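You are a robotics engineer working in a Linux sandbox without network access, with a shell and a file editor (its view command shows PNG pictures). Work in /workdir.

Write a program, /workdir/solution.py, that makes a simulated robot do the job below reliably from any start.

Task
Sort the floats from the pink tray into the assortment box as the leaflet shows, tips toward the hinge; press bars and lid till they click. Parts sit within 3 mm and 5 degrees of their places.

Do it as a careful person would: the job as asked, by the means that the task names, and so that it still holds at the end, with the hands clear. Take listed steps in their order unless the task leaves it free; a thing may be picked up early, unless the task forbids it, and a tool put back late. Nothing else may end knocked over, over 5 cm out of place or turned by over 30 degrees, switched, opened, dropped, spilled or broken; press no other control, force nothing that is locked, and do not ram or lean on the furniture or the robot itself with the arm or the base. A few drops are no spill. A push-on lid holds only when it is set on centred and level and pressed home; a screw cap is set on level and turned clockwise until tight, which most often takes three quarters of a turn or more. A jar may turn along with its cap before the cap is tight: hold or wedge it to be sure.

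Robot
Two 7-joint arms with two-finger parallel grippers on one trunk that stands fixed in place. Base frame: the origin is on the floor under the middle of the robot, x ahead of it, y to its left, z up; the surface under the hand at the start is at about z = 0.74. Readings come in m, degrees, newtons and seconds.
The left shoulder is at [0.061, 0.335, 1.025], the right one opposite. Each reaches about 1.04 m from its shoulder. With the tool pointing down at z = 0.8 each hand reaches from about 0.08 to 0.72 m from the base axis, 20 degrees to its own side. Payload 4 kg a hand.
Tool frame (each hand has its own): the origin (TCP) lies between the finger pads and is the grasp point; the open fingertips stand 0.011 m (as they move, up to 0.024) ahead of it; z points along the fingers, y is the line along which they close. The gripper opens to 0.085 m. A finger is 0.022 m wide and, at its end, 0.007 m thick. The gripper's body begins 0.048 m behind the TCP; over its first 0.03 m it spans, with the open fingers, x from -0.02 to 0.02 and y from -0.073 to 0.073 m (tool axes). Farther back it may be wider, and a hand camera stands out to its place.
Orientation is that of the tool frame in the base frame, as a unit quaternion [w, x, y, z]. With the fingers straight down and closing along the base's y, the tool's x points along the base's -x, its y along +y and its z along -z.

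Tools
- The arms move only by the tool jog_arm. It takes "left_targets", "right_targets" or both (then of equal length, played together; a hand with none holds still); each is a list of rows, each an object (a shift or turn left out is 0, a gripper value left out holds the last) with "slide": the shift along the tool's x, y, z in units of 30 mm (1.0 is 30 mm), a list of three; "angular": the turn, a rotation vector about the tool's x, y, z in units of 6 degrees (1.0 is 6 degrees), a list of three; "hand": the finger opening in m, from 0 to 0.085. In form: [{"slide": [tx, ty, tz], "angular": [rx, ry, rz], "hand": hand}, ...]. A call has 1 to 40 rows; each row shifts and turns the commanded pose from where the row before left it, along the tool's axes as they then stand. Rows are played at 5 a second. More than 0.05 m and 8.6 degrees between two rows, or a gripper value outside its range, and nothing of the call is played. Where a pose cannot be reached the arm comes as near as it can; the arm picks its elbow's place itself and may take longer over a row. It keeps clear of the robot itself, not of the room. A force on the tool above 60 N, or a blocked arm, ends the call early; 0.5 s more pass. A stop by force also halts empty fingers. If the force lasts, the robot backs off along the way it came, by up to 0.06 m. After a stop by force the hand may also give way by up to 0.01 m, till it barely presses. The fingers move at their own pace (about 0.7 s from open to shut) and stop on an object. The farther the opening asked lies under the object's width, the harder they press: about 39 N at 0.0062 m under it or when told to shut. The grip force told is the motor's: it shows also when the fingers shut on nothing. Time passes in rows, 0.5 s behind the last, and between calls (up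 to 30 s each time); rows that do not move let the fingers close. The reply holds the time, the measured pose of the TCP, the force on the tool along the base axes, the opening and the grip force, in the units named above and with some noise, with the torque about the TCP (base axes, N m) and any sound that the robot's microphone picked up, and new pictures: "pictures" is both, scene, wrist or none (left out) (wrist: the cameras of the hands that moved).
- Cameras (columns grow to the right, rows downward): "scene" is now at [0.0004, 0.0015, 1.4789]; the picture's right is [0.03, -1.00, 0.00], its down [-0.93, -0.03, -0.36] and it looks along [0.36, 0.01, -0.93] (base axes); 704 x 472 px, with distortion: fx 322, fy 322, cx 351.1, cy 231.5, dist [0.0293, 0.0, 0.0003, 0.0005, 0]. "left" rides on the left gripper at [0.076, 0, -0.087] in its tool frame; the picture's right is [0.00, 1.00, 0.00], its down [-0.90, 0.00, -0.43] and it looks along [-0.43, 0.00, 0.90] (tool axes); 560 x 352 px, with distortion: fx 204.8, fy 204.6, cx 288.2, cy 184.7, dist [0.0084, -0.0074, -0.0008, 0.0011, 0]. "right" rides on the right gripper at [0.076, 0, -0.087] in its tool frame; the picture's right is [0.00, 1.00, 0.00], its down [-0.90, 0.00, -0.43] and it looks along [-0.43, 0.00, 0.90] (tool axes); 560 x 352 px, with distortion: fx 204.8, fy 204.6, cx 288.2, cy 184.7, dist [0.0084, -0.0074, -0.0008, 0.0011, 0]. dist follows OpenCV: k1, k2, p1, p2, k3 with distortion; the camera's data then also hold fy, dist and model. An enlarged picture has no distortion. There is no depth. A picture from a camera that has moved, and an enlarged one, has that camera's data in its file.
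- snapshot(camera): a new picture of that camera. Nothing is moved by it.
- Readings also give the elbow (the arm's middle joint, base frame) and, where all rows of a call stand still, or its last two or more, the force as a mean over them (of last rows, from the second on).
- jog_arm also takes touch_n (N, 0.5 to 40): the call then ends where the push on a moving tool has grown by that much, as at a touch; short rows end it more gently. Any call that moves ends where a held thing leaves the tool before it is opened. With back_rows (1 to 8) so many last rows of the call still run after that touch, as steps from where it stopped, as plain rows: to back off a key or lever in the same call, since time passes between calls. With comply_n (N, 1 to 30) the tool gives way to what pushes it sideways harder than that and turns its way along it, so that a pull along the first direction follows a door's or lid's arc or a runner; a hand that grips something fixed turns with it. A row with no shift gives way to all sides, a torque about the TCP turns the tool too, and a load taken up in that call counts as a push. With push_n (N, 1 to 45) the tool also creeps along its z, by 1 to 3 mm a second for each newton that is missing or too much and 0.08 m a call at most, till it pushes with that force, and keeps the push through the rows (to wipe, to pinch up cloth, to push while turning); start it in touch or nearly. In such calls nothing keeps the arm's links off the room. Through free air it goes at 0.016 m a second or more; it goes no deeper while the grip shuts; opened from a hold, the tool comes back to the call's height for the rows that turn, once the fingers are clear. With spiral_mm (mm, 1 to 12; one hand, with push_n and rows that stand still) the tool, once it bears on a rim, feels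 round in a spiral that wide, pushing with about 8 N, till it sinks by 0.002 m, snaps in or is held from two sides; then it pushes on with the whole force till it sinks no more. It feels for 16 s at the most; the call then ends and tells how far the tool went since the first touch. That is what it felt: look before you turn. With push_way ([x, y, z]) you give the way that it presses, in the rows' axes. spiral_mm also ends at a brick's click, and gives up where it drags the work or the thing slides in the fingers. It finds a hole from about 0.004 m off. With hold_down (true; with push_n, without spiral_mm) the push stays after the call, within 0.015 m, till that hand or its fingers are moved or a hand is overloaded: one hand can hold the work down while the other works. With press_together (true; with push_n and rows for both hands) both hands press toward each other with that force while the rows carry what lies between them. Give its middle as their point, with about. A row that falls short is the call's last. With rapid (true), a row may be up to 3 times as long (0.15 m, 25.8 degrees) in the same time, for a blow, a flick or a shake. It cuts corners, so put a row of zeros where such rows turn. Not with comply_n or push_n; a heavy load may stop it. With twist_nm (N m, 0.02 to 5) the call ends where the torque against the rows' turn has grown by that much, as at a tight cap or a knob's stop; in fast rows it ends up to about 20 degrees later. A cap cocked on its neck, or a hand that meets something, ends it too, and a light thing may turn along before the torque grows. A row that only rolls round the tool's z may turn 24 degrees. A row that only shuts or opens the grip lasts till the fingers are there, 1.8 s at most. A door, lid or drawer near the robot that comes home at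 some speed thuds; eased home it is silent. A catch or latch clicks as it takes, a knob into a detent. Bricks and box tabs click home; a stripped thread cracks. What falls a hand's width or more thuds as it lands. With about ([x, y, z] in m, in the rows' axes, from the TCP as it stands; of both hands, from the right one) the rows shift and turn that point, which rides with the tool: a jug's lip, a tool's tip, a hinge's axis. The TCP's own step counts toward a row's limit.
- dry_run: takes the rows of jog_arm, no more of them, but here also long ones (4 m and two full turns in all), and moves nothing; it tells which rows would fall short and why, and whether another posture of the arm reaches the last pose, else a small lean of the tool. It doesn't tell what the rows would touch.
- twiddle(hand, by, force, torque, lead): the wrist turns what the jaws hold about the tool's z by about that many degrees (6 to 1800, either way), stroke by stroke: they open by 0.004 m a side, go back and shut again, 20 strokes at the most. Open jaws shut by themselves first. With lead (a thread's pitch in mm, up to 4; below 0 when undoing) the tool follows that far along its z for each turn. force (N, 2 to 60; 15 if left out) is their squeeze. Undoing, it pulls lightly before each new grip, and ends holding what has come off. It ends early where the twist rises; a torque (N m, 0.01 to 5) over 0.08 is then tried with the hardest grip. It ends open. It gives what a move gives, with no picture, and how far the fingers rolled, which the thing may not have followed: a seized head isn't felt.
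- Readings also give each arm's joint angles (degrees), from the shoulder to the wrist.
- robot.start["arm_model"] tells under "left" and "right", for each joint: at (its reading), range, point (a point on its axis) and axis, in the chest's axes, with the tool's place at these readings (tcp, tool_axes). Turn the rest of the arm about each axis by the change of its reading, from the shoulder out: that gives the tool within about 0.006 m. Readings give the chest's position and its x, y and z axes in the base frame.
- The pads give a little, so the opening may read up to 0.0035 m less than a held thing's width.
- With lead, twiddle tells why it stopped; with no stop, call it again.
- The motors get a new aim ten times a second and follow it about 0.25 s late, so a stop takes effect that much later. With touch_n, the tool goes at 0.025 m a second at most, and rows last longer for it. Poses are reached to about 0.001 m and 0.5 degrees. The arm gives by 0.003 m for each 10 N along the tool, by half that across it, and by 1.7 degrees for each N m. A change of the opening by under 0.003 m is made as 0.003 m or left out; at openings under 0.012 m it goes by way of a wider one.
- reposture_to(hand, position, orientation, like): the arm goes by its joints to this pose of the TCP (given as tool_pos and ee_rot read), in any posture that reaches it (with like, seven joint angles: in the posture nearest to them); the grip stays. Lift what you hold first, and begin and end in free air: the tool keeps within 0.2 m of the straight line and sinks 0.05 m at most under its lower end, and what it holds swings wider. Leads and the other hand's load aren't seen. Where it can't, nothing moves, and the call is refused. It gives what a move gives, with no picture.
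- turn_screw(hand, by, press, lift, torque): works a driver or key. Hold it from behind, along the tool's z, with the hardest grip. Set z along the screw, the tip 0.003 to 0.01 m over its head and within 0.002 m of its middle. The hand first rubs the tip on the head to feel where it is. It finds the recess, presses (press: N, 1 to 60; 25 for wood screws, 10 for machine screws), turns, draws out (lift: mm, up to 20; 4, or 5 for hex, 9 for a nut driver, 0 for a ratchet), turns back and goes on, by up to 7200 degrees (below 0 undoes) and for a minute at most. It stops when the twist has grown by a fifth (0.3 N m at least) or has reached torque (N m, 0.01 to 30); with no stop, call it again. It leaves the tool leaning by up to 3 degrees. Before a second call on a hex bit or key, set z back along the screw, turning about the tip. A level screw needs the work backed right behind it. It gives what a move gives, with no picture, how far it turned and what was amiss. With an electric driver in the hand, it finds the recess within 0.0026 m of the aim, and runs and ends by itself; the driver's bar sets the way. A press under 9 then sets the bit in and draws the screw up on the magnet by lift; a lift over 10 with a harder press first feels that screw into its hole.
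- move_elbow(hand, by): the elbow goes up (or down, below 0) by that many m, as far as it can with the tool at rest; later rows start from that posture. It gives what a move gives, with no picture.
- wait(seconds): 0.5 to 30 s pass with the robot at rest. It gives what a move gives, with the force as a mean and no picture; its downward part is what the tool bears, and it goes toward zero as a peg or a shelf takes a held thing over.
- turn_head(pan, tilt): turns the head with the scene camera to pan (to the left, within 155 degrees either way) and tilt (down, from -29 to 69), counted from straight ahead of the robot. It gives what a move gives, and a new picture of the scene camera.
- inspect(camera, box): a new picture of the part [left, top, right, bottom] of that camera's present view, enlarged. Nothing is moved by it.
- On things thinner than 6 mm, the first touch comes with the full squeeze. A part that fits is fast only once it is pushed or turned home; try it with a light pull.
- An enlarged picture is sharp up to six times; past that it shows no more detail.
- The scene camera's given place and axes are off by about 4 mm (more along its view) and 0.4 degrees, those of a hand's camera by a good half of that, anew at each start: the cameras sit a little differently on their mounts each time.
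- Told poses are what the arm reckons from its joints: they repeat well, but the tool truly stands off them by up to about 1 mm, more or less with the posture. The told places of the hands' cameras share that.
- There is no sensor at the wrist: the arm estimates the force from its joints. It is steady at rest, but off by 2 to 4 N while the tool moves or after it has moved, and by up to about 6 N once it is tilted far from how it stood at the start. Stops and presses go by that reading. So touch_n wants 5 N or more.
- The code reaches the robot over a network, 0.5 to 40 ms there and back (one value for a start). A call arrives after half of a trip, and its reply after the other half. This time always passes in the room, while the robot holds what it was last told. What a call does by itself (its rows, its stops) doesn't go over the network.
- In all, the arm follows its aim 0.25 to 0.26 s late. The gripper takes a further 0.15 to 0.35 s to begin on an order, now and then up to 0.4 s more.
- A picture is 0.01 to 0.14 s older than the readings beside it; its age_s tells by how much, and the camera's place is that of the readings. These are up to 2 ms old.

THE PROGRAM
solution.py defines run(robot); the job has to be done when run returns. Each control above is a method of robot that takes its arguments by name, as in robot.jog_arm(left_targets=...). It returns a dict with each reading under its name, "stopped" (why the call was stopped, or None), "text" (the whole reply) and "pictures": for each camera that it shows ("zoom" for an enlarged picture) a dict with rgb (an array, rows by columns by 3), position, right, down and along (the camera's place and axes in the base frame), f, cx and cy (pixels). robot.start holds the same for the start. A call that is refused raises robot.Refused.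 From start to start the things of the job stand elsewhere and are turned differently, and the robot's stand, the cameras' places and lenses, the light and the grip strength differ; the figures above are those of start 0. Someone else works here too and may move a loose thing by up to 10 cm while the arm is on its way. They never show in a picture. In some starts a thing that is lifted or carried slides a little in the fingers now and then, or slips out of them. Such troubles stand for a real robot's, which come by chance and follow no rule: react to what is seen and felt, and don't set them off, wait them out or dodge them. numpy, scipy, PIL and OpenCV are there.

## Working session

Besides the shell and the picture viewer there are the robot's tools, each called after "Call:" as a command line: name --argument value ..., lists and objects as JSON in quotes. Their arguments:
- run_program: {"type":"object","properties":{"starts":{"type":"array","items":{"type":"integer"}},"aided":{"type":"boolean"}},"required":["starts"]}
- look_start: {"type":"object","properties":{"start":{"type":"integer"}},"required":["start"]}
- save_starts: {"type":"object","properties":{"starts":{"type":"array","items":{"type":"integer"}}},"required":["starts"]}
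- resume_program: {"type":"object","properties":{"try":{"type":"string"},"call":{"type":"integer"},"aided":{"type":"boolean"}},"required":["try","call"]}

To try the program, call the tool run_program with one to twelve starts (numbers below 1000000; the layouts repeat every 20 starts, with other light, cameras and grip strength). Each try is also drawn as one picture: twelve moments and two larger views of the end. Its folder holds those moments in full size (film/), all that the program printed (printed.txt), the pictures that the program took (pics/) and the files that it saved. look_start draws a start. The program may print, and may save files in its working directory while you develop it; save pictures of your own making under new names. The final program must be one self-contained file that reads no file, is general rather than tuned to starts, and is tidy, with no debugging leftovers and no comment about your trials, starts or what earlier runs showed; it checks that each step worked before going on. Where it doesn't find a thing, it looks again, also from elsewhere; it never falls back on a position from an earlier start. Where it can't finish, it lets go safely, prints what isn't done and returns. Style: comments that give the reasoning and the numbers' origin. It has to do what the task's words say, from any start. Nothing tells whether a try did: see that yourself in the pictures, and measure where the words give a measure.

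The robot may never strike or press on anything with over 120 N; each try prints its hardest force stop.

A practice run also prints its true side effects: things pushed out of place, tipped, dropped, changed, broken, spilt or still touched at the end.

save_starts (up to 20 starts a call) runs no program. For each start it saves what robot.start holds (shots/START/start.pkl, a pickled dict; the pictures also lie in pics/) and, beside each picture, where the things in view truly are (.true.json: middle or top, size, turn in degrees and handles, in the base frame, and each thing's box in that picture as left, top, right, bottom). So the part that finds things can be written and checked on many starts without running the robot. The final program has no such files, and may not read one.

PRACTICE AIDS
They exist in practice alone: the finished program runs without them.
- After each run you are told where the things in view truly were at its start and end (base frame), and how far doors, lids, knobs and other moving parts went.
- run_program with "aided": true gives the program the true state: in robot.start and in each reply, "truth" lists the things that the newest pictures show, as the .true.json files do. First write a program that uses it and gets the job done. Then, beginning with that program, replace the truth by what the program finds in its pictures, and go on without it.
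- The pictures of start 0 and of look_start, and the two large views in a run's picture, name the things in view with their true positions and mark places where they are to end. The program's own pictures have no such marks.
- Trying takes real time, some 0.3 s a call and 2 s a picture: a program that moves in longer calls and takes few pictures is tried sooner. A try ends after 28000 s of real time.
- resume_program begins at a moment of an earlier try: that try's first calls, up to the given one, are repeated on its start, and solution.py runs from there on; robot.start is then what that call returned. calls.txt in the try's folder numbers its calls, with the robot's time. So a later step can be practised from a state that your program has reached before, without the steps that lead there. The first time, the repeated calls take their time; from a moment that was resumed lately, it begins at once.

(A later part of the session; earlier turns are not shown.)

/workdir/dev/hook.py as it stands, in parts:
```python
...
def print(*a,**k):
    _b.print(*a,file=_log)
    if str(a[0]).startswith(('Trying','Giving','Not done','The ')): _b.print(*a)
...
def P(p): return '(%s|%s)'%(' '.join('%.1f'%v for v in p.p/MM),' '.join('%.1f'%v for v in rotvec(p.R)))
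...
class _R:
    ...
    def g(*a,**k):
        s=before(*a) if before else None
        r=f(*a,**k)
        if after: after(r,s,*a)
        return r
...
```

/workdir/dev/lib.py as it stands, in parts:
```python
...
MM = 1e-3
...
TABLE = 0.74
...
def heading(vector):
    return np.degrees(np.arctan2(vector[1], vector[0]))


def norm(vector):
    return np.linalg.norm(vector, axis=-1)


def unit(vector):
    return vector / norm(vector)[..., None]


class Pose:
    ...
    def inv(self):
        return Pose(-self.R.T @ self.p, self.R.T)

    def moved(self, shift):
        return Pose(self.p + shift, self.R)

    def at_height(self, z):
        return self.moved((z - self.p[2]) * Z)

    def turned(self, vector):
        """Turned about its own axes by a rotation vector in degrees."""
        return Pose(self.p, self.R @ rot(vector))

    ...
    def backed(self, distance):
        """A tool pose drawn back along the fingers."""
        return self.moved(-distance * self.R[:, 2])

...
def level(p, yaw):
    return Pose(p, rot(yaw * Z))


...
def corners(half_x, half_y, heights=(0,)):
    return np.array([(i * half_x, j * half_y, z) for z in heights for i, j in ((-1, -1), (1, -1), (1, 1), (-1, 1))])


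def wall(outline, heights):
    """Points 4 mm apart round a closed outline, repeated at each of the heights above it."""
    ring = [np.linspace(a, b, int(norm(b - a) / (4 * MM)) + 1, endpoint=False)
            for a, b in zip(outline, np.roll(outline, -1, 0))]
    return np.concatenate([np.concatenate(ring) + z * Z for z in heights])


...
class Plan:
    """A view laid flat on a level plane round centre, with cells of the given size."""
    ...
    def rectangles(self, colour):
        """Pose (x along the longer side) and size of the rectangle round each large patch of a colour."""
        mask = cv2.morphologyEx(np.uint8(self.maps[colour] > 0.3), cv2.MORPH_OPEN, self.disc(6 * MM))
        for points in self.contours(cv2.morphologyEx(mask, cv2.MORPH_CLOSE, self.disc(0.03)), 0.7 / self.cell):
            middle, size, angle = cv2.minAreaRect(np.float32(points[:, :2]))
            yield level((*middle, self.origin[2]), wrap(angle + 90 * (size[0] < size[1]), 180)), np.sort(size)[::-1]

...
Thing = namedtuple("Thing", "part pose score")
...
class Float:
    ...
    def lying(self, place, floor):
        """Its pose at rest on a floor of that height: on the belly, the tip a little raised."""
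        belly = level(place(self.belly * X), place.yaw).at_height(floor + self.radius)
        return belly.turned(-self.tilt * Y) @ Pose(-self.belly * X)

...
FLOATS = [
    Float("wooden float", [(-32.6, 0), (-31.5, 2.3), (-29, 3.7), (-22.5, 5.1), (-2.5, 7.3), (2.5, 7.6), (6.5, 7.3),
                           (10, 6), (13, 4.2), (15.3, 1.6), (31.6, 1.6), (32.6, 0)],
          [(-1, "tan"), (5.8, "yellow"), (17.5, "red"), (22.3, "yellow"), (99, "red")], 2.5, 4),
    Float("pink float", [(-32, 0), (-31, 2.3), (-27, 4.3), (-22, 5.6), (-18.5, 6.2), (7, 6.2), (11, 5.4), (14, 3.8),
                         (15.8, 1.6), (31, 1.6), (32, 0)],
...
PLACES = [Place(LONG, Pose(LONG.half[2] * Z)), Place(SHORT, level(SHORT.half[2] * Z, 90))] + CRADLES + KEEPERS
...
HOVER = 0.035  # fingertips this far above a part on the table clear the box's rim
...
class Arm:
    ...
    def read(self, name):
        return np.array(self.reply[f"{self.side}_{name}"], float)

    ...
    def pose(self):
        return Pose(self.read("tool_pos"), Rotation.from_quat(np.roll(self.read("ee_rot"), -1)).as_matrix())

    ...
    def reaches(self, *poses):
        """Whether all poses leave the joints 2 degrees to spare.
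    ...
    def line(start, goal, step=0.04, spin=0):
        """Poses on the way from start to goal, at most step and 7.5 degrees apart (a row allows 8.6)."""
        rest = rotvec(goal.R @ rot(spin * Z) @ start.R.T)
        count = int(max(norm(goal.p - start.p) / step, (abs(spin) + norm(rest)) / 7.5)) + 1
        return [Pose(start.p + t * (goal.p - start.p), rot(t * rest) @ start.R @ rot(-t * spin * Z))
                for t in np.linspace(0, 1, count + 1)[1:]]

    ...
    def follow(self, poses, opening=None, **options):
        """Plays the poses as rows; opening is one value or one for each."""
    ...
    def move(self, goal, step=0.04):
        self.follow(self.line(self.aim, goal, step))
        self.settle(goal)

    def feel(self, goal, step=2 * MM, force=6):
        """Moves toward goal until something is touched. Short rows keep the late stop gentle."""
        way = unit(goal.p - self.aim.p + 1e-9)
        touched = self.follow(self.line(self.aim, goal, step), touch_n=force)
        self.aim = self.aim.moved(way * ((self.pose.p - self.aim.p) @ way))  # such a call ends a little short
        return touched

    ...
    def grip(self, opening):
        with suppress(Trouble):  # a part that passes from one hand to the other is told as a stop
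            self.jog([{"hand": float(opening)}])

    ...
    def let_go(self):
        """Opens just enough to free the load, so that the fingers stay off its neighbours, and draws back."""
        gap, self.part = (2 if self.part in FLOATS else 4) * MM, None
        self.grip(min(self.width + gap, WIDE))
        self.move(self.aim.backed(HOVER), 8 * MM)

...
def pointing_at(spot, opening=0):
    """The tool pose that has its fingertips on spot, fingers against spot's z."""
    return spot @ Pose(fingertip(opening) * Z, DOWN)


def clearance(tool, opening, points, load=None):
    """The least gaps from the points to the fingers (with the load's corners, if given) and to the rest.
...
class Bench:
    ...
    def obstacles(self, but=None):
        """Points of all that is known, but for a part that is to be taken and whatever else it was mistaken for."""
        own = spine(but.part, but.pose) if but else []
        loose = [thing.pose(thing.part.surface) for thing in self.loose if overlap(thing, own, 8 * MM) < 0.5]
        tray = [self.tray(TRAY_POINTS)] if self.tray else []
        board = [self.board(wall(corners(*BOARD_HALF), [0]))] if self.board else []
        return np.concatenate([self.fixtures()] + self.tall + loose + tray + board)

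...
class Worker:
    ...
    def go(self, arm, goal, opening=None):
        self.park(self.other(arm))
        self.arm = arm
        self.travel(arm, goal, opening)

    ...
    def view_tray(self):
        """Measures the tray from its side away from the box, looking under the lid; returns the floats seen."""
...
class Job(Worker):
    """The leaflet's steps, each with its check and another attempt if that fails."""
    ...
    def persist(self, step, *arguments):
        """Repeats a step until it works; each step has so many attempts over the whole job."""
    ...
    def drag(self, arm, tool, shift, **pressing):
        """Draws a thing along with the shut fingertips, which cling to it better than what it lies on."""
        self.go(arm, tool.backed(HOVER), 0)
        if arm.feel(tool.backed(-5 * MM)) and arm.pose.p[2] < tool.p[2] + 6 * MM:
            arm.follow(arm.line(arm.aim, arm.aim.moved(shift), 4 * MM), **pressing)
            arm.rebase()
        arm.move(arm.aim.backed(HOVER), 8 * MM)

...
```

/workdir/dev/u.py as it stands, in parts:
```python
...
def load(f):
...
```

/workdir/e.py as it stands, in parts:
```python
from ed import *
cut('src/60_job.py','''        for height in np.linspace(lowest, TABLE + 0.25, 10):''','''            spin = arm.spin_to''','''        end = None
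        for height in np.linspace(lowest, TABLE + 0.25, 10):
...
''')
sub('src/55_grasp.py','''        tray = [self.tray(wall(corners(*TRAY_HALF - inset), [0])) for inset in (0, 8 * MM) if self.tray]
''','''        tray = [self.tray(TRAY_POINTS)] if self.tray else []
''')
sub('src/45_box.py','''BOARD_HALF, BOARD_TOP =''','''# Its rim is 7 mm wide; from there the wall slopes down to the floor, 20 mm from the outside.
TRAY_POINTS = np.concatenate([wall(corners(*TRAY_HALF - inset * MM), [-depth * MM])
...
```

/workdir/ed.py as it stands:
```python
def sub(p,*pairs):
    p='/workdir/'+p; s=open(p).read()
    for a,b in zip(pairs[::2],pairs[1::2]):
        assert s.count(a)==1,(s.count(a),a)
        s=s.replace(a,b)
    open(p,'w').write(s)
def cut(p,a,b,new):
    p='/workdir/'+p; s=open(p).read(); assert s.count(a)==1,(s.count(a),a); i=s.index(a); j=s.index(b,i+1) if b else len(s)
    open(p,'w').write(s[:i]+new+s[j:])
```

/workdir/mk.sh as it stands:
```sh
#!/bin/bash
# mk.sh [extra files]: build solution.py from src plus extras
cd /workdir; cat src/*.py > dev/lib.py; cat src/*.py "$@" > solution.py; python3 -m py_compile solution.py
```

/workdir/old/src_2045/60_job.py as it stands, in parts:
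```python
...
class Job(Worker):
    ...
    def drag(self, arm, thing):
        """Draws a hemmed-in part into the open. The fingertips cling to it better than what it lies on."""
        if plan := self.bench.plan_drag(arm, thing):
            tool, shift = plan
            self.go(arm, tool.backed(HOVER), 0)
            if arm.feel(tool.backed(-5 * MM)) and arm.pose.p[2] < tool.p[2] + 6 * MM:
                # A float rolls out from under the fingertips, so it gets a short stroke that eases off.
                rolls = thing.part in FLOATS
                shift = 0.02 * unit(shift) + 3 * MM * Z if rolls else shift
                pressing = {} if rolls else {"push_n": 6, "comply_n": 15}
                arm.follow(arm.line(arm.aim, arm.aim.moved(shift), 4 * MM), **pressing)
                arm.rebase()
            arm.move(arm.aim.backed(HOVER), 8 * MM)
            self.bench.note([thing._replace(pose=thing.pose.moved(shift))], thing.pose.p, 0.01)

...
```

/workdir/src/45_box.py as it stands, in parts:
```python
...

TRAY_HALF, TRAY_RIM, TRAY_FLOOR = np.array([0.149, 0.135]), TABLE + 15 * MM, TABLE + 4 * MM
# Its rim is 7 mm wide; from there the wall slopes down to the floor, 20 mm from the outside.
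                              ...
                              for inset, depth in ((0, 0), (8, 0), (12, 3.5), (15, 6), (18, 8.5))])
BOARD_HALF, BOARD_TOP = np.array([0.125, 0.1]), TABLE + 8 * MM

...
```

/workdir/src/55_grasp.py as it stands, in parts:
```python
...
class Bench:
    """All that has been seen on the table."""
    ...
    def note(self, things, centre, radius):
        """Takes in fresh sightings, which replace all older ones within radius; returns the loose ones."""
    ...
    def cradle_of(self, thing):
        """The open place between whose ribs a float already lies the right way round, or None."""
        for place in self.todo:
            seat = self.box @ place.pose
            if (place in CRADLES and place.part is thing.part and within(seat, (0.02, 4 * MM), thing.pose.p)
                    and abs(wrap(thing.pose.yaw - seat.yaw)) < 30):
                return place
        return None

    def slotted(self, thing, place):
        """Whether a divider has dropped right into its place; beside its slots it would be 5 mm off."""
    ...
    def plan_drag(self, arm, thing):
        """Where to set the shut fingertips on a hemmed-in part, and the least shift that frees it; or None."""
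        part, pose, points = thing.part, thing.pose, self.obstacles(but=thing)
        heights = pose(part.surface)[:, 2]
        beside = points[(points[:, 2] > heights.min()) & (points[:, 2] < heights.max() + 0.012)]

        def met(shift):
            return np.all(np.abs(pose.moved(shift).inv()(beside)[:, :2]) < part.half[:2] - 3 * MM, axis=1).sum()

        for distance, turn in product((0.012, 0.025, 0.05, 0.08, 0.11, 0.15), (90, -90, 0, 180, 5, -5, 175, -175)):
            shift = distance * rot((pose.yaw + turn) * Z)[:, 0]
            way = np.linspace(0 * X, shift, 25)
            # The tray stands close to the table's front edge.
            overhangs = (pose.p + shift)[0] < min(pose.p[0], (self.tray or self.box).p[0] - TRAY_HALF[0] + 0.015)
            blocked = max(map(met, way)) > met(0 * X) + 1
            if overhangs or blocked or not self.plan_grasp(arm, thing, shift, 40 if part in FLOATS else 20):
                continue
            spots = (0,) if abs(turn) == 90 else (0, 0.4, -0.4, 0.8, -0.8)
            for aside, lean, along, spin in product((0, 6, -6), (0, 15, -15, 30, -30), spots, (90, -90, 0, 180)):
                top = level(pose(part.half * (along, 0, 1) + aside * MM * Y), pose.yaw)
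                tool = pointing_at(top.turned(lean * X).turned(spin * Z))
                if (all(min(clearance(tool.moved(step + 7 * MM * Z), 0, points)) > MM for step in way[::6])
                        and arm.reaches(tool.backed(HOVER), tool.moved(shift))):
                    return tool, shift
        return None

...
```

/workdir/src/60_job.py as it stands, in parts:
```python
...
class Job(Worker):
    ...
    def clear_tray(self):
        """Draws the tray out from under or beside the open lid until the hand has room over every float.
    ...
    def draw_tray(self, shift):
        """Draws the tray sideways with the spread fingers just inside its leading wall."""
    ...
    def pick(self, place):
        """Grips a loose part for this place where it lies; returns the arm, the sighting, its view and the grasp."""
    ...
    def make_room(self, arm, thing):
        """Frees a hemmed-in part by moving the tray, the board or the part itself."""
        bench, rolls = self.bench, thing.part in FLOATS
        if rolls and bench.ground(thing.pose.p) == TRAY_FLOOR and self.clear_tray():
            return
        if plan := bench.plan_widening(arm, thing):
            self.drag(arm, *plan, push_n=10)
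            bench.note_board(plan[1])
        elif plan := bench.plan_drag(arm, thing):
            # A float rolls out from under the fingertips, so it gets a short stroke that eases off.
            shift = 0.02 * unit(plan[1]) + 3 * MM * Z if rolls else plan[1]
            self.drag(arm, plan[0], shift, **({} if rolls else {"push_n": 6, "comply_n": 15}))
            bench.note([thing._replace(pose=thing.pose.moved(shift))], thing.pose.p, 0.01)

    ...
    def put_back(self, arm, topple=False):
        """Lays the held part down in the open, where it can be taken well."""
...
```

```bash
cd /workdir/dev && cat > t_c.py <<'E'
from u import *
S=[]
for f in sorted(glob.glob('/workdir/runs/0[45]*/v*_peer.pkl'))[::3]:
    v=load(f)
    if v.tool.p[2]<1.0: continue
    c=np.array([*v.tool.p[:2],TABLE+20.5*MM])
    for seen,size in Plan(v,c,(0.25,0.25),MM).rectangles('magenta'):
        if size[1]>0.25 and size[0]>0.28: S.append(size/2/MM)
    if len(S)>30: break
print(len(S),np.percentile(S,[10,50,90],axis=0))
E
python3 t_c.py; cat > wall1.py <<'E'


def _rep(self,tag):
    fl=self.view_tray(); t=self.bench.tray
    _b.print(tag,P(t),' '.join('%s(%.0f,%.0f,%.0f)'%(f.part.name[0],*((t.inv()@f.pose).p[:2]/MM),(t.inv()@f.pose).yaw) for f in sorted(fl,key=lambda f:(round(t.inv()(f.pose.p)[0]/0.087),f.pose.p[1]))))
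    return fl
def _towall(self,side,fl):
    arm,t=self.left,self.bench.tray
    for f in fl:
        x,y,_=t.inv()(f.pose(f.part.belly*X))
        if y*side>0.06:
            tool=pointing_at((t@level((x,y-side*0.024,0),180)).at_height(TRAY_FLOOR+2*MM))
            self.go(arm,tool.backed(HOVER),0); arm.feel(tool,3*MM)
            arm.feel(tool.moved(t.R[:,1]*(side*(TRAY_HALF[1]-9*MM-2*f.part.radius-6*MM)-(y-side*0.024))),1.5*MM,12)
            arm.move(arm.aim.moved(0.03*Z-side*3*MM*t.R[:,1]),5*MM)
def _shove(self,side,dist,step):
    bench,opening=self.bench,0.075; shift=bench.tray.R[:,1]*side*dist
    ahead = level(bench.tray.p, heading(shift)).at_height(TRAY_FLOOR + 6 * MM)
    points = bench.obstacles()
    spots = [pointing_at(ahead @ level((0.107, y, 0), turn), opening) for y in (0, 0.012, -0.012, 0.024, -0.024) for turn in (0, 180)]
    tool = max(spots, key=lambda spot: min(4 * MM, *clearance(spot, opening, points)))
    self.go(self.left, tool.backed(HOVER), opening)
    self.left.feel(tool, 3 * MM)
    self.left.follow(self.left.line(self.left.aim,self.left.aim.moved(shift),step))
    self.left.move(self.left.aim.moved(0.05 * Z - 4 * MM * unit(shift)), 0.01)
def _w(self):
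    self.persist(self.calibrate, self.left)
    self.persist(self.find_box)
    self.persist(self.view_box, self.left)
    fl=_rep(self,'start')
    _towall(self,1,fl); fl=_rep(self,'pushed+')
    _shove(self,1,0.04,0.045); fl=_rep(self,'shoved+40 fast')
    _towall(self,-1,fl); fl=_rep(self,'pushed-')
    _shove(self,-1,0.03,0.045); fl=_rep(self,'shoved-30 fast')
Job.work=_w
E
cd .. && python3 - <<'E'
from ed import *
cut('src/45_box.py','TRAY_HALF, TRAY_RIM, TRAY_FLOOR =','BOARD_HALF, BOARD_TOP =','''TRAY_HALF, TRAY_RIM, TRAY_FLOOR = np.array([0.147, 0.133]), TABLE + 20.5 * MM, TABLE + 4 * MM
# Its rim is 8 mm wide; from there the wall falls steeply to the floor.
TRAY_POINTS = np.concatenate([wall(corners(*TRAY_HALF - inset * MM), [-depth * MM])
                              for inset, depth in ((0, 0), (4, 0), (8, 0), (9, 8))])
''')
E
./mk.sh dev/hook.py dev/wall1.py
```

```text
2 [[147.09 134.6 ]
 [147.33 134.79]
 [147.57 134.98]]
```

Call:
run_program --starts '[261,276,268]' --aided true

```text
start 261: the program ran to its end; ended at 194 s after 74 calls; force stops 0; side effects: none; picture: runs/064_start261/film.png
truly, at the start (base frame, m): assortment box middle [0.488, 0.04, 0.757], turned -82.0 degrees; big wooden float middle [0.623, 0.233, 0.751], turned -7.0 degrees; big wooden float middle [0.623, 0.343, 0.751], turned 13.0 degrees; big wooden float middle [0.45, 0.233, 0.751], turned -169.0 degrees; big pink float middle [0.623, 0.288, 0.75], turned 170.0 degrees; big pink float middle [0.623, 0.398, 0.75], turned -7.0 degrees; big pink float middle [0.451, 0.288, 0.75], turned 7.0 degrees; big lime float middle [0.538, 0.398, 0.751], turned 177.0 degrees; big lime float middle [0.452, 0.343, 0.751], turned 178.0 degrees; big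 lime float middle [0.45, 0.398, 0.751], turned -16.0 degrees; big orange float middle [0.535, 0.343, 0.753], turned -3.0 degrees; big orange float middle [0.535, 0.233, 0.753], turned -13.0 degrees; big orange float middle [0.535, 0.287, 0.753], turned 14.0 degrees; long divider middle [0.518, -0.147, 0.761], turned 1.0 degrees; short divider middle [0.519, -0.187, 0.761], turned 1.0 degrees; keeper bar middle [0.454, -0.247, 0.754], turned 1.0 degrees
truly, at the end (base frame, m): assortment box middle [0.488, 0.04, 0.757], turned -82.0 degrees; big wooden float middle [0.619, 0.214, 0.751], turned -6.0 degrees; big wooden float middle [0.623, 0.356, 0.751], turned 12.0 degrees; big wooden float middle [0.449, 0.22, 0.751], turned -170.0 degrees; big pink float middle [0.62, 0.3, 0.75], turned 170.0 degrees; big pink float middle [0.623, 0.445, 0.75], turned -2.0 degrees; big pink float middle [0.45, 0.303, 0.75], turned 5.0 degrees; big lime float middle [0.539, 0.447, 0.751], turned 174.0 degrees; big lime float middle [0.451, 0.359, 0.751], turned 177.0 degrees; big lime float middle [0.451, 0.449, 0.751], turned -5.0 degrees; big orange float middle [0.535, 0.345, 0.753], turned -7.0 degrees; big orange float middle [0.533, 0.215, 0.753], turned -12.0 degrees; big orange float middle [0.537, 0.289, 0.753], turned 7.0 degrees; long divider middle [0.518, -0.147, 0.761], turned 1.0 degrees; short divider middle [0.519, -0.187, 0.761], turned 1.0 degrees; keeper bar middle [0.454, -0.247, 0.754], turned 1.0 degrees
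start (538.0 316.0 760.5|0.0 0.0 0.0) w(-87,-84,-169) p(-86,-28,7) l(-86,27,179) l(-88,83,-16) o(-3,-82,-13) o(-3,-29,14) o(-3,27,-3) l(0,83,178) w(87,-83,-7) p(86,-28,170) w(87,27,12) p(87,82,-7)
pushed+ (536.9 324.8 760.5|0.0 0.0 -0.9) w(-87,-86,-169) p(-86,-30,7) l(-86,25,178) l(-88,115,-4) o(-2,-84,-12) o(-2,-30,15) o(-2,26,-2) l(-0,116,175) w(87,-85,-7) p(86,-30,171) w(87,26,12) p(85,116,0)
shoved+40 fast (536.6 361.2 760.5|0.0 0.0 -0.7) w(-86,-90,-169) p(-86,-36,5) l(-86,20,-179) l(-88,112,-4) o(-1,-86,-11) o(-1,-31,13) o(-2,25,-1) l(-0,113,176) w(88,-91,-6) p(86,-34,173) w(87,22,13) p(85,113,0)
pushed- (536.9 354.7 760.5|0.0 0.0 -1.3) w(-85,-117,-169) p(-86,-35,6) l(-86,22,-179) l(-88,113,-5) o(-0,-117,-11) o(-1,-30,14) o(-1,26,-1) l(-0,114,176) w(87,-118,-5) p(86,-33,172) w(87,22,13) p(85,114,0)
shoved-30 fast (536.9 332.3 760.5|0.0 0.0 -1.6) w(-85,-115,-169) p(-86,-32,7) l(-87,24,179) l(-88,115,-4) o(-1,-117,-9) o(2,-43,9) o(-2,13,-6) l(-1,116,175) w(87,-116,-5) p(86,-30,171) w(87,26,13) p(85,116,-1)
Not done: long divider, short divider, wooden float, wooden float, wooden float, pink float, pink float, pink float, lime float, lime float, lime float, orange float, orange float, orange float, keeper bar, keeper bar, keeper bar, keeper bar, lid

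start 276: the program ran to its end; ended at 193 s after 73 calls; force stops 0; side effects: none; picture: runs/064_start276/film.png
truly, at the start (base frame, m): assortment box middle [0.43, 0.029, 0.757], turned -83.0 degrees; big wooden float middle [0.573, 0.232, 0.751], turned -7.0 degrees; big wooden float middle [0.573, 0.343, 0.751], turned 13.0 degrees; big wooden float middle [0.401, 0.232, 0.751], turned -169.0 degrees; big pink float middle [0.573, 0.288, 0.75], turned 170.0 degrees; big pink float middle [0.573, 0.397, 0.75], turned -7.0 degrees; big pink float middle [0.401, 0.288, 0.75], turned 7.0 degrees; big lime float middle [0.488, 0.397, 0.751], turned 177.0 degrees; big lime float middle [0.402, 0.342, 0.751], turned 178.0 degrees; big lime float middle [0.4, 0.398, 0.751], turned -16.0 degrees; big orange float middle [0.501, 0.339, 0.753], turned -106.0 degrees; big orange float middle [0.485, 0.233, 0.753], turned -13.0 degrees; big orange float middle [0.485, 0.287, 0.753], turned 14.0 degrees; long divider middle [0.472, -0.145, 0.761], turned 0.0 degrees; short divider middle [0.472, -0.185, 0.761], turned 0.0 degrees; keeper bar middle [0.449, -0.35, 0.746], turned -169.0 degrees
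truly, at the end (base frame, m): assortment box middle [0.43, 0.029, 0.757], turned -83.0 degrees; big wooden float middle [0.572, 0.215, 0.751], turned -5.0 degrees; big wooden float middle [0.573, 0.355, 0.751], turned 13.0 degrees; big wooden float middle [0.402, 0.215, 0.751], turned -175.0 degrees; big pink float middle [0.572, 0.299, 0.75], turned 172.0 degrees; big pink float middle [0.57, 0.446, 0.75], turned 0.0 degrees; big pink float middle [0.401, 0.301, 0.75], turned 6.0 degrees; big lime float middle [0.486, 0.446, 0.751], turned 176.0 degrees; big lime float middle [0.401, 0.357, 0.751], turned 177.0 degrees; big lime float middle [0.399, 0.445, 0.751], turned 0.0 degrees; big orange float middle [0.495, 0.36, 0.753], turned -113.0 degrees; big orange float middle [0.486, 0.217, 0.753], turned -4.0 degrees; big orange float middle [0.489, 0.288, 0.753], turned 8.0 degrees; long divider middle [0.472, -0.145, 0.761], turned 0.0 degrees; short divider middle [0.472, -0.185, 0.761], turned 0.0 degrees; keeper bar middle [0.449, -0.35, 0.746], turned -169.0 degrees
start (486.0 316.0 760.5|0.0 0.0 0.0) w(-87,-82,-169) p(-86,-27,7) l(-86,28,178) l(-87,83,-16) o(-2,-81,-13) o(-2,-28,14) o(14,24,-105) l(1,83,178) w(87,-82,-7) p(86,-27,170) w(87,28,12) p(88,82,-8)
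pushed+ (486.0 323.0 760.5|0.0 0.0 0.0) w(-88,-83,-170) p(-86,-28,6) l(-86,28,178) l(-87,117,-5) o(-1,-81,-13) o(-2,-27,14) o(14,24,-105) l(0,118,174) w(87,-82,-7) p(86,-28,170) w(87,27,12) p(86,117,0)
shoved+40 fast (486.0 359.0 760.5|0.0 0.0 0.0) w(-86,-88,-169) p(-85,-33,5) l(-85,23,-180) l(-87,114,-4) o(-0,-84,-13) o(-0,-28,13) o(2,32,-112) l(0,115,175) w(88,-87,-7) p(87,-33,173) w(88,22,13) p(86,115,1)
pushed- (487.0 354.0 760.5|0.0 0.0 0.0) w(-86,-116,-176) p(-86,-32,5) l(-86,24,179) l(-87,115,-5) o(-2,-116,-10) o(-1,-29,13) o(2,31,-113) l(0,115,174) w(86,-117,-5) p(85,-34,173) w(87,21,13) p(86,114,0)
shoved-30 fast (485.0 331.0 760.5|0.0 0.0 0.0) w(-86,-115,-175) p(-86,-29,5) l(-85,27,177) l(-87,116,-1) o(-1,-113,-3) o(2,-41,8) o(8,30,-112) l(-0,116,176) w(86,-115,-4) p(84,-31,172) w(87,25,13) p(85,116,-1)
Not done: long divider, short divider, wooden float, wooden float, wooden float, pink float, pink float, pink float, lime float, lime float, lime float, orange float, orange float, orange float, keeper bar, keeper bar, keeper bar, keeper bar, lid

start 268: the program ran to its end; ended at 196 s after 77 calls; force stops 0; side effects: none; picture: runs/064_start268/film.png
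truly, at the start (base frame, m): assortment box middle [0.419, -0.03, 0.757], turned -91.0 degrees; big wooden float middle [0.563, 0.177, 0.751], turned -10.0 degrees; big wooden float middle [0.569, 0.287, 0.751], turned 9.0 degrees; big wooden float middle [0.39, 0.187, 0.751], turned -172.0 degrees; big pink float middle [0.565, 0.232, 0.75], turned 167.0 degrees; big pink float middle [0.572, 0.342, 0.75], turned -10.0 degrees; big pink float middle [0.394, 0.242, 0.75], turned 4.0 degrees; big lime float middle [0.487, 0.347, 0.751], turned 174.0 degrees; big lime float middle [0.398, 0.297, 0.751], turned 174.0 degrees; big lime float middle [0.399, 0.352, 0.751], turned -19.0 degrees; big orange float middle [0.481, 0.292, 0.753], turned -6.0 degrees; big orange float middle [0.475, 0.183, 0.753], turned -16.0 degrees; big orange float middle [0.481, 0.246, 0.753], turned -136.0 degrees; long divider middle [0.472, -0.195, 0.761], turned 0.0 degrees; short divider middle [0.472, -0.235, 0.761], turned 0.0 degrees; keeper bar middle [0.348, -0.262, 0.754], turned -84.0 degrees
truly, at the end (base frame, m): assortment box middle [0.419, -0.03, 0.757], turned -91.0 degrees; big wooden float middle [0.559, 0.159, 0.751], turned -7.0 degrees; big wooden float middle [0.568, 0.298, 0.751], turned 10.0 degrees; big wooden float middle [0.389, 0.169, 0.751], turned -178.0 degrees; big pink float middle [0.564, 0.243, 0.75], turned 169.0 degrees; big pink float middle [0.57, 0.389, 0.75], turned -2.0 degrees; big pink float middle [0.393, 0.252, 0.75], turned 3.0 degrees; big lime float middle [0.487, 0.394, 0.751], turned 170.0 degrees; big lime float middle [0.396, 0.309, 0.751], turned 174.0 degrees; big lime float middle [0.399, 0.398, 0.751], turned -7.0 degrees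; big orange float middle [0.479, 0.342, 0.753], turned 9.0 degrees; big orange float middle [0.473, 0.163, 0.753], turned -13.0 degrees; big orange float middle [0.462, 0.291, 0.753], turned -159.0 degrees; long divider middle [0.472, -0.195, 0.761], turned 0.0 degrees; short divider middle [0.472, -0.235, 0.761], turned 0.0 degrees; keeper bar middle [0.348, -0.262, 0.754], turned -84.0 degrees
start (481.2 263.9 760.5|0.0 0.0 -3.4) w(-87,-84,-169) p(-86,-29,7) l(-86,26,177) l(-87,82,-16) o(-2,-84,-13) o(1,-20,-132) o(-2,26,-3) l(0,82,177) w(87,-84,-7) p(86,-29,170) w(87,26,12) p(86,81,-7)
pushed+ (479.8 270.8 760.5|0.0 0.0 -4.4) w(-87,-85,-169) p(-86,-30,7) l(-85,26,178) l(-88,115,-4) o(-1,-84,-12) o(1,-20,-131) o(-2,27,-3) l(-0,116,174) w(88,-85,-7) p(86,-29,170) w(87,26,12) p(84,116,-0)
shoved+40 fast (483.4 305.9 760.5|0.0 0.0 -4.1) w(-87,-91,-170) p(-86,-37,5) l(-86,21,180) l(-89,112,-4) o(-1,-86,-11) o(-18,8,-153) o(-2,31,1) l(-1,113,173) w(88,-91,-6) p(86,-36,173) w(87,20,12) p(84,113,0)
pushed- (482.6 300.1 760.5|0.0 0.0 -3.4) w(-85,-118,-175) p(-86,-36,5) l(-86,22,180) l(-88,114,-4) o(-2,-117,-10) o(-19,8,-154) o(-2,32,0) l(-0,115,173) w(87,-118,-4) p(86,-35,173) w(87,21,12) p(84,113,-0)
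shoved-30 fast (479.8 276.6 760.5|0.0 0.0 -3.2) w(-86,-115,-175) p(-85,-31,6) l(-87,115,-5) o(-2,-116,-9) o(-19,12,-156) o(-5,63,12) l(1,116,172) w(87,-116,-4) p(86,-31,172) w(87,25,13) p(85,115,0)
Not done: long divider, short divider, wooden float, wooden float, wooden float, pink float, pink float, pink float, lime float, lime float, lime float, orange float, orange float, orange float, keeper bar, keeper bar, keeper bar, keeper bar, lid
```

```bash
cd /workdir && python3 - <<'E'
from ed import *
cut('src/45_box.py','TRAY_HALF, TRAY_RIM, TRAY_FLOOR =','BOARD_HALF, BOARD_TOP =','''TRAY_HALF, TRAY_RIM, TRAY_FLOOR = np.array([0.1475, 0.135]), TABLE + 20.5 * MM, TABLE + 4 * MM
# Its rim is 8 mm wide; from there the wall falls steeply to the floor.
TRAY_POINTS = np.concatenate([wall(corners(*TRAY_HALF - inset * MM), [-depth * MM])
                              for inset, depth in ((0, 0), (4, 0), (8, 0), (9.5, 6), (11, 12))])
''')
s=open('dev/wall1.py').read()
s=s[:s.index('def _shove')].replace('TRAY_HALF[1]-9*MM','TRAY_HALF[1]-11*MM')+'''
def _roll(self,side,fl,stroke,rise):
    arm,t=self.left,self.bench.tray
    for f in fl:
        x,y,_=t.inv()(f.pose(f.part.belly*X))
        if y*side>0.1:
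            tool=pointing_at((t@level((x,y,0),180)).at_height(TRAY_FLOOR+2*f.part.radius))
            self.drag(arm,tool,-side*stroke*t.R[:,1]+rise*Z)
def _ends(self,side,fl):
    arm,t=self.left,self.bench.tray
    for f in fl:
        x,y,_=t.inv()(f.pose.p); L=2*f.part.half[0]
        if y*side>0.1:
            tool=pointing_at((t@level((x,side*(TRAY_HALF[1]-0.025),0),90)).at_height(TRAY_FLOOR+3*MM),L)
            self.go(arm,tool.backed(HOVER),L+8*MM); arm.feel(tool,3*MM)
            arm.feel(arm.aim.moved(side*4*MM*t.R[:,1]),2*MM)
            arm.grip(L-3*MM); _b.print('  ',f.part.name,'L %.1f w %.1f'%(L/MM,arm.width/MM))
            arm.move(arm.aim.moved(-side*0.025*t.R[:,1]+2*MM*Z),4*MM); arm.let_go()
def _w(self):
    self.persist(self.calibrate, self.left)
    self.persist(self.find_box)
    self.persist(self.view_box, self.left)
    fl=_rep(self,'start')
    for side in (1,-1):
        for name,m in (('A',lambda fl:_roll(self,side,fl,0.012,0)),('B',lambda fl:_roll(self,side,fl,0.02,3*MM)),('C',lambda fl:_ends(self,side,fl))):
            _towall(self,side,fl); fl=_rep(self,'pushed',side)
            m(fl); fl=_rep(self,'     '+name,side)
Job.work=_w
Job.finish=lambda self:None
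'''
s=s.replace("def _rep(self,tag):","def _rep(self,tag,side=0):").replace("f.pose.p[1]))))","f.pose.p[1])) if t.inv()(f.pose.p)[1]*side>0.06))").replace("_b.print(tag,P(t),","_b.print(tag,")
open('dev/wall2.py','w').write(s)
E
./mk.sh dev/hook.py dev/wall2.py
```

```text
(no output)
```

Call:
run_program --starts '[261,276,268]' --aided true

```text
start 261: the program ran to its end; ended at 588 s after 254 calls; force stops 0; side effects: none; picture: runs/065_start261/film.png
truly, at the start (base frame, m): assortment box middle [0.488, 0.04, 0.757], turned -82.0 degrees; big wooden float middle [0.623, 0.233, 0.751], turned -7.0 degrees; big wooden float middle [0.623, 0.343, 0.751], turned 13.0 degrees; big wooden float middle [0.45, 0.233, 0.751], turned -169.0 degrees; big pink float middle [0.623, 0.288, 0.75], turned 170.0 degrees; big pink float middle [0.623, 0.398, 0.75], turned -7.0 degrees; big pink float middle [0.451, 0.288, 0.75], turned 7.0 degrees; big lime float middle [0.538, 0.398, 0.751], turned 177.0 degrees; big lime float middle [0.452, 0.343, 0.751], turned 178.0 degrees; big lime float middle [0.45, 0.398, 0.751], turned -16.0 degrees; big orange float middle [0.535, 0.343, 0.753], turned -3.0 degrees; big orange float middle [0.535, 0.233, 0.753], turned -13.0 degrees; big orange float middle [0.535, 0.287, 0.753], turned 14.0 degrees; long divider middle [0.518, -0.147, 0.761], turned 1.0 degrees; short divider middle [0.519, -0.187, 0.761], turned 1.0 degrees; keeper bar middle [0.454, -0.247, 0.754], turned 1.0 degrees
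truly, at the end (base frame, m): assortment box middle [0.488, 0.03, 0.757], turned -88.0 degrees; big wooden float middle [0.615, 0.216, 0.751], turned -9.0 degrees; big wooden float middle [0.621, 0.337, 0.751], turned 10.0 degrees; big wooden float middle [0.443, 0.225, 0.751], turned -178.0 degrees; big pink float middle [0.618, 0.281, 0.75], turned 168.0 degrees; big pink float middle [0.623, 0.403, 0.75], turned -2.0 degrees; big pink float middle [0.447, 0.288, 0.75], turned 4.0 degrees; big lime float middle [0.537, 0.407, 0.751], turned 174.0 degrees; big lime float middle [0.45, 0.344, 0.751], turned 175.0 degrees; big lime float middle [0.447, 0.411, 0.751], turned -6.0 degrees; big orange float middle [0.535, 0.341, 0.753], turned 1.0 degrees; big orange float middle [0.53, 0.221, 0.753], turned -4.0 degrees; big orange float middle [0.531, 0.288, 0.753], turned 18.0 degrees; long divider middle [0.518, -0.147, 0.761], turned 1.0 degrees; short divider middle [0.519, -0.187, 0.761], turned 1.0 degrees; keeper bar middle [0.454, -0.247, 0.754], turned 1.0 degrees
start 
pushed l(-89,116,-4) l(-1,118,175) p(86,118,1)
     A l(-90,110,-5) l(-0,111,180) p(86,114,2)
pushed l(-90,117,-4) l(-0,118,178) p(86,118,0)
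     B l(-92,110,-6) l(-1,117,178) p(85,113,1)
pushed l(-92,117,-4) l(-1,118,178) p(86,118,0)
   lime float L 51.2 w 50.8
   lime float L 51.2 w 50.8
   pink float L 64.0 w 63.6
     C l(-91,92,-4) l(-1,92,178) p(86,92,1)
pushed w(-84,-116,-175) o(-1,-116,-10) w(87,-116,-4)
     A w(-85,-110,-178) o(-0,-109,-5) w(87,-110,-2)
pushed w(-85,-116,-175) o(-0,-115,-6) w(87,-116,-5)
     B w(-84,-115,-175) o(0,-107,-1) w(87,-116,-6)
pushed w(-84,-116,-176) o(-0,-115,-1) w(87,-116,-4)
   wooden float L 65.2 w 64.5
   wooden float L 65.2 w 64.5
   orange float L 46.4 w 46.0
     C w(-86,-92,-175) o(0,-91,-1) w(88,-92,-6)

start 276: the program ran to its end; ended at 580 s after 243 calls; force stops 0; side effects: none; picture: runs/065_start276/film.png
truly, at the start (base frame, m): assortment box middle [0.43, 0.029, 0.757], turned -83.0 degrees; big wooden float middle [0.573, 0.232, 0.751], turned -7.0 degrees; big wooden float middle [0.573, 0.343, 0.751], turned 13.0 degrees; big wooden float middle [0.401, 0.232, 0.751], turned -169.0 degrees; big pink float middle [0.573, 0.288, 0.75], turned 170.0 degrees; big pink float middle [0.573, 0.397, 0.75], turned -7.0 degrees; big pink float middle [0.401, 0.288, 0.75], turned 7.0 degrees; big lime float middle [0.488, 0.397, 0.751], turned 177.0 degrees; big lime float middle [0.402, 0.342, 0.751], turned 178.0 degrees; big lime float middle [0.4, 0.398, 0.751], turned -16.0 degrees; big orange float middle [0.501, 0.339, 0.753], turned -106.0 degrees; big orange float middle [0.485, 0.233, 0.753], turned -13.0 degrees; big orange float middle [0.485, 0.287, 0.753], turned 14.0 degrees; long divider middle [0.472, -0.145, 0.761], turned 0.0 degrees; short divider middle [0.472, -0.185, 0.761], turned 0.0 degrees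; keeper bar middle [0.449, -0.35, 0.746], turned -169.0 degrees
truly, at the end (base frame, m): assortment box middle [0.43, 0.016, 0.757], turned -89.0 degrees; big wooden float middle [0.565, 0.2, 0.751], turned -12.0 degrees; big wooden float middle [0.571, 0.321, 0.751], turned 9.0 degrees; big wooden float middle [0.387, 0.189, 0.751], turned -173.0 degrees; big pink float middle [0.567, 0.266, 0.75], turned 167.0 degrees; big pink float middle [0.574, 0.386, 0.75], turned -3.0 degrees; big pink float middle [0.397, 0.277, 0.75], turned 3.0 degrees; big lime float middle [0.49, 0.393, 0.751], turned 167.0 degrees; big lime float middle [0.4, 0.333, 0.751], turned 174.0 degrees; big lime float middle [0.401, 0.396, 0.751], turned -8.0 degrees; big orange float middle [0.493, 0.321, 0.753], turned -104.0 degrees; big orange float middle [0.478, 0.209, 0.753], turned -8.0 degrees; big orange float middle [0.485, 0.259, 0.753], turned 7.0 degrees; long divider middle [0.472, -0.145, 0.761], turned 0.0 degrees; short divider middle [0.472, -0.185, 0.761], turned 0.0 degrees; keeper bar middle [0.449, -0.35, 0.746], turned -169.0 degrees
start 
pushed l(-88,117,-4) l(-0,118,174) p(85,118,1)
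     A l(-88,112,-3) l(1,112,178) p(85,106,1)
pushed l(-88,117,-3) l(0,116,175) p(85,117,2)
     B l(-89,112,-6) l(1,116,175) p(85,111,-0)
pushed l(-89,115,-4) l(0,118,172) p(85,116,1)
   lime float L 51.2 w 50.4
   lime float L 51.2 w 50.8
   pink float L 64.0 w 63.7
     C l(-89,90,-4) l(-0,93,171) p(86,91,-0)
pushed w(-86,-114,-171) o(-3,-104,-18) w(89,-97,-5)
     A w(-87,-108,-175) o(-2,-96,-7) w(89,-97,-5)
pushed w(-87,-115,-175) o(-1,-113,-9) w(89,-115,-5)
     B w(-87,-110,-178) o(-0,-106,-1) w(89,-115,-5)
pushed w(-87,-115,-175) o(-0,-114,-3) w(89,-114,-4)
   wooden float L 65.2 w 62.8
   wooden float L 65.2 w 64.4
   orange float L 46.4 w 46.0
     C w(-90,-114,-169) o(0,-88,-4) w(88,-92,-8)

start 268: the program ran to its end; ended at 597 s after 254 calls; force stops 0; side effects: none; picture: runs/065_start268/film.png
truly, at the start (base frame, m): assortment box middle [0.419, -0.03, 0.757], turned -91.0 degrees; big wooden float middle [0.563, 0.177, 0.751], turned -10.0 degrees; big wooden float middle [0.569, 0.287, 0.751], turned 9.0 degrees; big wooden float middle [0.39, 0.187, 0.751], turned -172.0 degrees; big pink float middle [0.565, 0.232, 0.75], turned 167.0 degrees; big pink float middle [0.572, 0.342, 0.75], turned -10.0 degrees; big pink float middle [0.394, 0.242, 0.75], turned 4.0 degrees; big lime float middle [0.487, 0.347, 0.751], turned 174.0 degrees; big lime float middle [0.398, 0.297, 0.751], turned 174.0 degrees; big lime float middle [0.399, 0.352, 0.751], turned -19.0 degrees; big orange float middle [0.481, 0.292, 0.753], turned -6.0 degrees; big orange float middle [0.475, 0.183, 0.753], turned -16.0 degrees; big orange float middle [0.481, 0.246, 0.753], turned -136.0 degrees; long divider middle [0.472, -0.195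, 0.761], turned 0.0 degrees; short divider middle [0.472, -0.235, 0.761], turned 0.0 degrees; keeper bar middle [0.348, -0.262, 0.754], turned -84.0 degrees
truly, at the end (base frame, m): assortment box middle [0.419, -0.03, 0.757], turned -91.0 degrees; big wooden float middle [0.56, 0.163, 0.751], turned -9.0 degrees; big wooden float middle [0.567, 0.281, 0.751], turned 7.0 degrees; big wooden float middle [0.39, 0.176, 0.751], turned -178.0 degrees; big pink float middle [0.563, 0.229, 0.75], turned 167.0 degrees; big pink float middle [0.569, 0.35, 0.75], turned -4.0 degrees; big pink float middle [0.392, 0.24, 0.75], turned 3.0 degrees; big lime float middle [0.485, 0.356, 0.751], turned 174.0 degrees; big lime float middle [0.396, 0.295, 0.751], turned 174.0 degrees; big lime float middle [0.397, 0.362, 0.751], turned -7.0 degrees; big orange float middle [0.481, 0.292, 0.753], turned 1.0 degrees; big orange float middle [0.473, 0.173, 0.753], turned -1.0 degrees; big orange float middle [0.479, 0.239, 0.753], turned -133.0 degrees; long divider middle [0.472, -0.195, 0.761], turned 0.0 degrees; short divider middle [0.472, -0.235, 0.761], turned 0.0 degrees; keeper bar middle [0.348, -0.262, 0.754], turned -84.0 degrees
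start 
pushed l(-88,117,-4) l(1,106,172) p(86,108,1)
     A l(-88,111,-4) l(1,100,176) p(86,97,1)
pushed l(-89,117,-4) l(0,118,175) p(86,118,-1)
     B l(-89,111,-5) l(0,111,180) p(84,112,-1)
pushed l(-89,117,-4) l(0,118,178) p(85,118,-1)
   lime float L 51.2 w 50.8
   lime float L 51.2 w 50.8
   pink float L 64.0 w 63.7
     C l(-90,91,-4) l(-1,92,178) p(85,92,-1)
pushed w(-83,-115,-177) o(-2,-115,-11) w(87,-116,-5)
     A w(-84,-110,-179) o(-1,-107,-1) w(87,-109,-1)
pushed w(-84,-116,-175) o(-1,-114,-3) w(87,-116,-5)
     B w(-83,-110,-180) o(-1,-106,4) w(86,-116,-4)
pushed w(-84,-115,-175) o(-1,-113,3) w(86,-116,-5)
   wooden float L 65.2 w 64.4
   wooden float L 65.2 w 64.4
   orange float L 46.4 w 45.9
     C w(-84,-90,-174) o(-0,-87,3) w(88,-91,-5)
```

```bash
cd /workdir && python3 - <<'E'
from ed import *
cut('src/55_grasp.py','''            for aside, lean, along, spin in product((0, 6, -6)''','''        return None

    def plan_widening''','''            for aside, lean, along in product((0, 6, -6), (0, 15, -15, 30, -30), spots):
                top = level(pose(part.half * (along, 0, 1) + aside * MM * Y), pose.yaw).turned(lean * X)
                tools = [pointing_at(top.turned(spin * Z)) for spin in (90, -90, 0, 180, 12, -12)]
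                # Preferably turned so that they stay off a rim that is about as high as the part.
                for tool in sorted(tools, key=lambda tool: -min(MM, *clearance(tool.moved(-4 * MM * Z), 0, points))):
                    if (all(min(clearance(tool.moved(step + 7 * MM * Z), 0, points)) > MM for step in way[::6])
                            and arm.reaches(tool.backed(HOVER), tool.moved(shift))):
                        return tool, shift
''')
cut('src/60_job.py','''            # A float rolls out from under the fingertips''','''            bench.note([thing._replace(pose=thing.pose.moved(shift))]''','''            tool, shift = plan
            if rolls:
                # It follows at half speed, and must not roll out from under the fingertips (22 by 14 mm).
                shift = (0.02 if abs(tool.R[:, 0] @ unit(shift)) > 0.7 else 0.012) * (unit(shift) + 0.1 * Z)
            self.drag(arm, tool, shift, **({} if rolls else {"push_n": 6, "comply_n": 15}))
''')
s=open('dev/wall2.py').read()
s=s[:s.index('def _roll')]+'''
def _tocorner(self,f):
    arm,t=self.left,self.bench.tray
    x,y,_=t.inv()(f.pose(f.part.belly*X)); x0=t.inv()(f.pose.p)[0]
    tool=pointing_at((t@level((x,y,0),180)).at_height(TRAY_FLOOR+2*f.part.radius))
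    self.drag(arm,tool,(np.sign(x)*(TRAY_HALF[0]-0.013-f.part.half[0])-x0)*t.R[:,0])
_note=Bench.note; _only=[None]
def _n2(self,things,centre,radius):
    if _only[0] is not None: things=[f for f in things if f.part not in FLOATS or norm((self.tray.inv()(f.pose.p)-_only[0])[:2])<0.04]
    return _note(self,things,centre,radius)
Bench.note=_n2
def _w(self):
    self.persist(self.calibrate, self.left)
    self.persist(self.find_box)
    self.persist(self.view_box, self.left)
    b=self.bench
    self.clear_tray(); self.draw_tray(0.04*b.tray.R[:,1])
    fl=self.view_tray()
    for side in (1,-1):
        if b.box.p[0]<0.45:
            for f in fl:
                x,y,_=b.tray.inv()(f.pose.p)
                if y*side>0.06 and abs(x)>0.05: _tocorner(self,f)
            fl=self.view_tray()
        _towall(self,side,fl); fl=_rep(self,'pushed',side); b.vacated=[]
        for f,at in [(f,b.tray.inv()(f.pose.p)) for f in fl]:
            if at[1]*side<0.09: continue
            place=next(p for p in PLACES if p.part is f.part); _only[0]=at; notes=[]
            b.loose=[g for g in b.loose if g.part is not f.part]+[f]
            b.vacated=[Thing(f.part,f.part.lying(b.tray@level((np.clip(at[0],-.087,.087),side*0.083,0),0),TRAY_FLOOR),1)]
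            for k in range(8):
                try:
                    arm,thing,view,grasp=self.pick(place)
                    arm.move(arm.aim.backed(HOVER),8*MM); notes.append('firm' if grasp.firm else 'loose'); notes.append('%.1f'%(arm.width/MM)); self.put_back(arm); break
                except Trouble as t: notes.append(str(t)[4:24]); b.doubts=[]
            _b.print('   ',f.part.name,notes)
        _only[0]=None; fl=_rep(self,'after',side)
Job.work=_w
Job.finish=lambda self:None
'''
open('dev/wall3.py','w').write(s)
E
./mk.sh dev/hook.py dev/wall3.py; awk 'length>120' src/*.py
```

```text
(no output)
```

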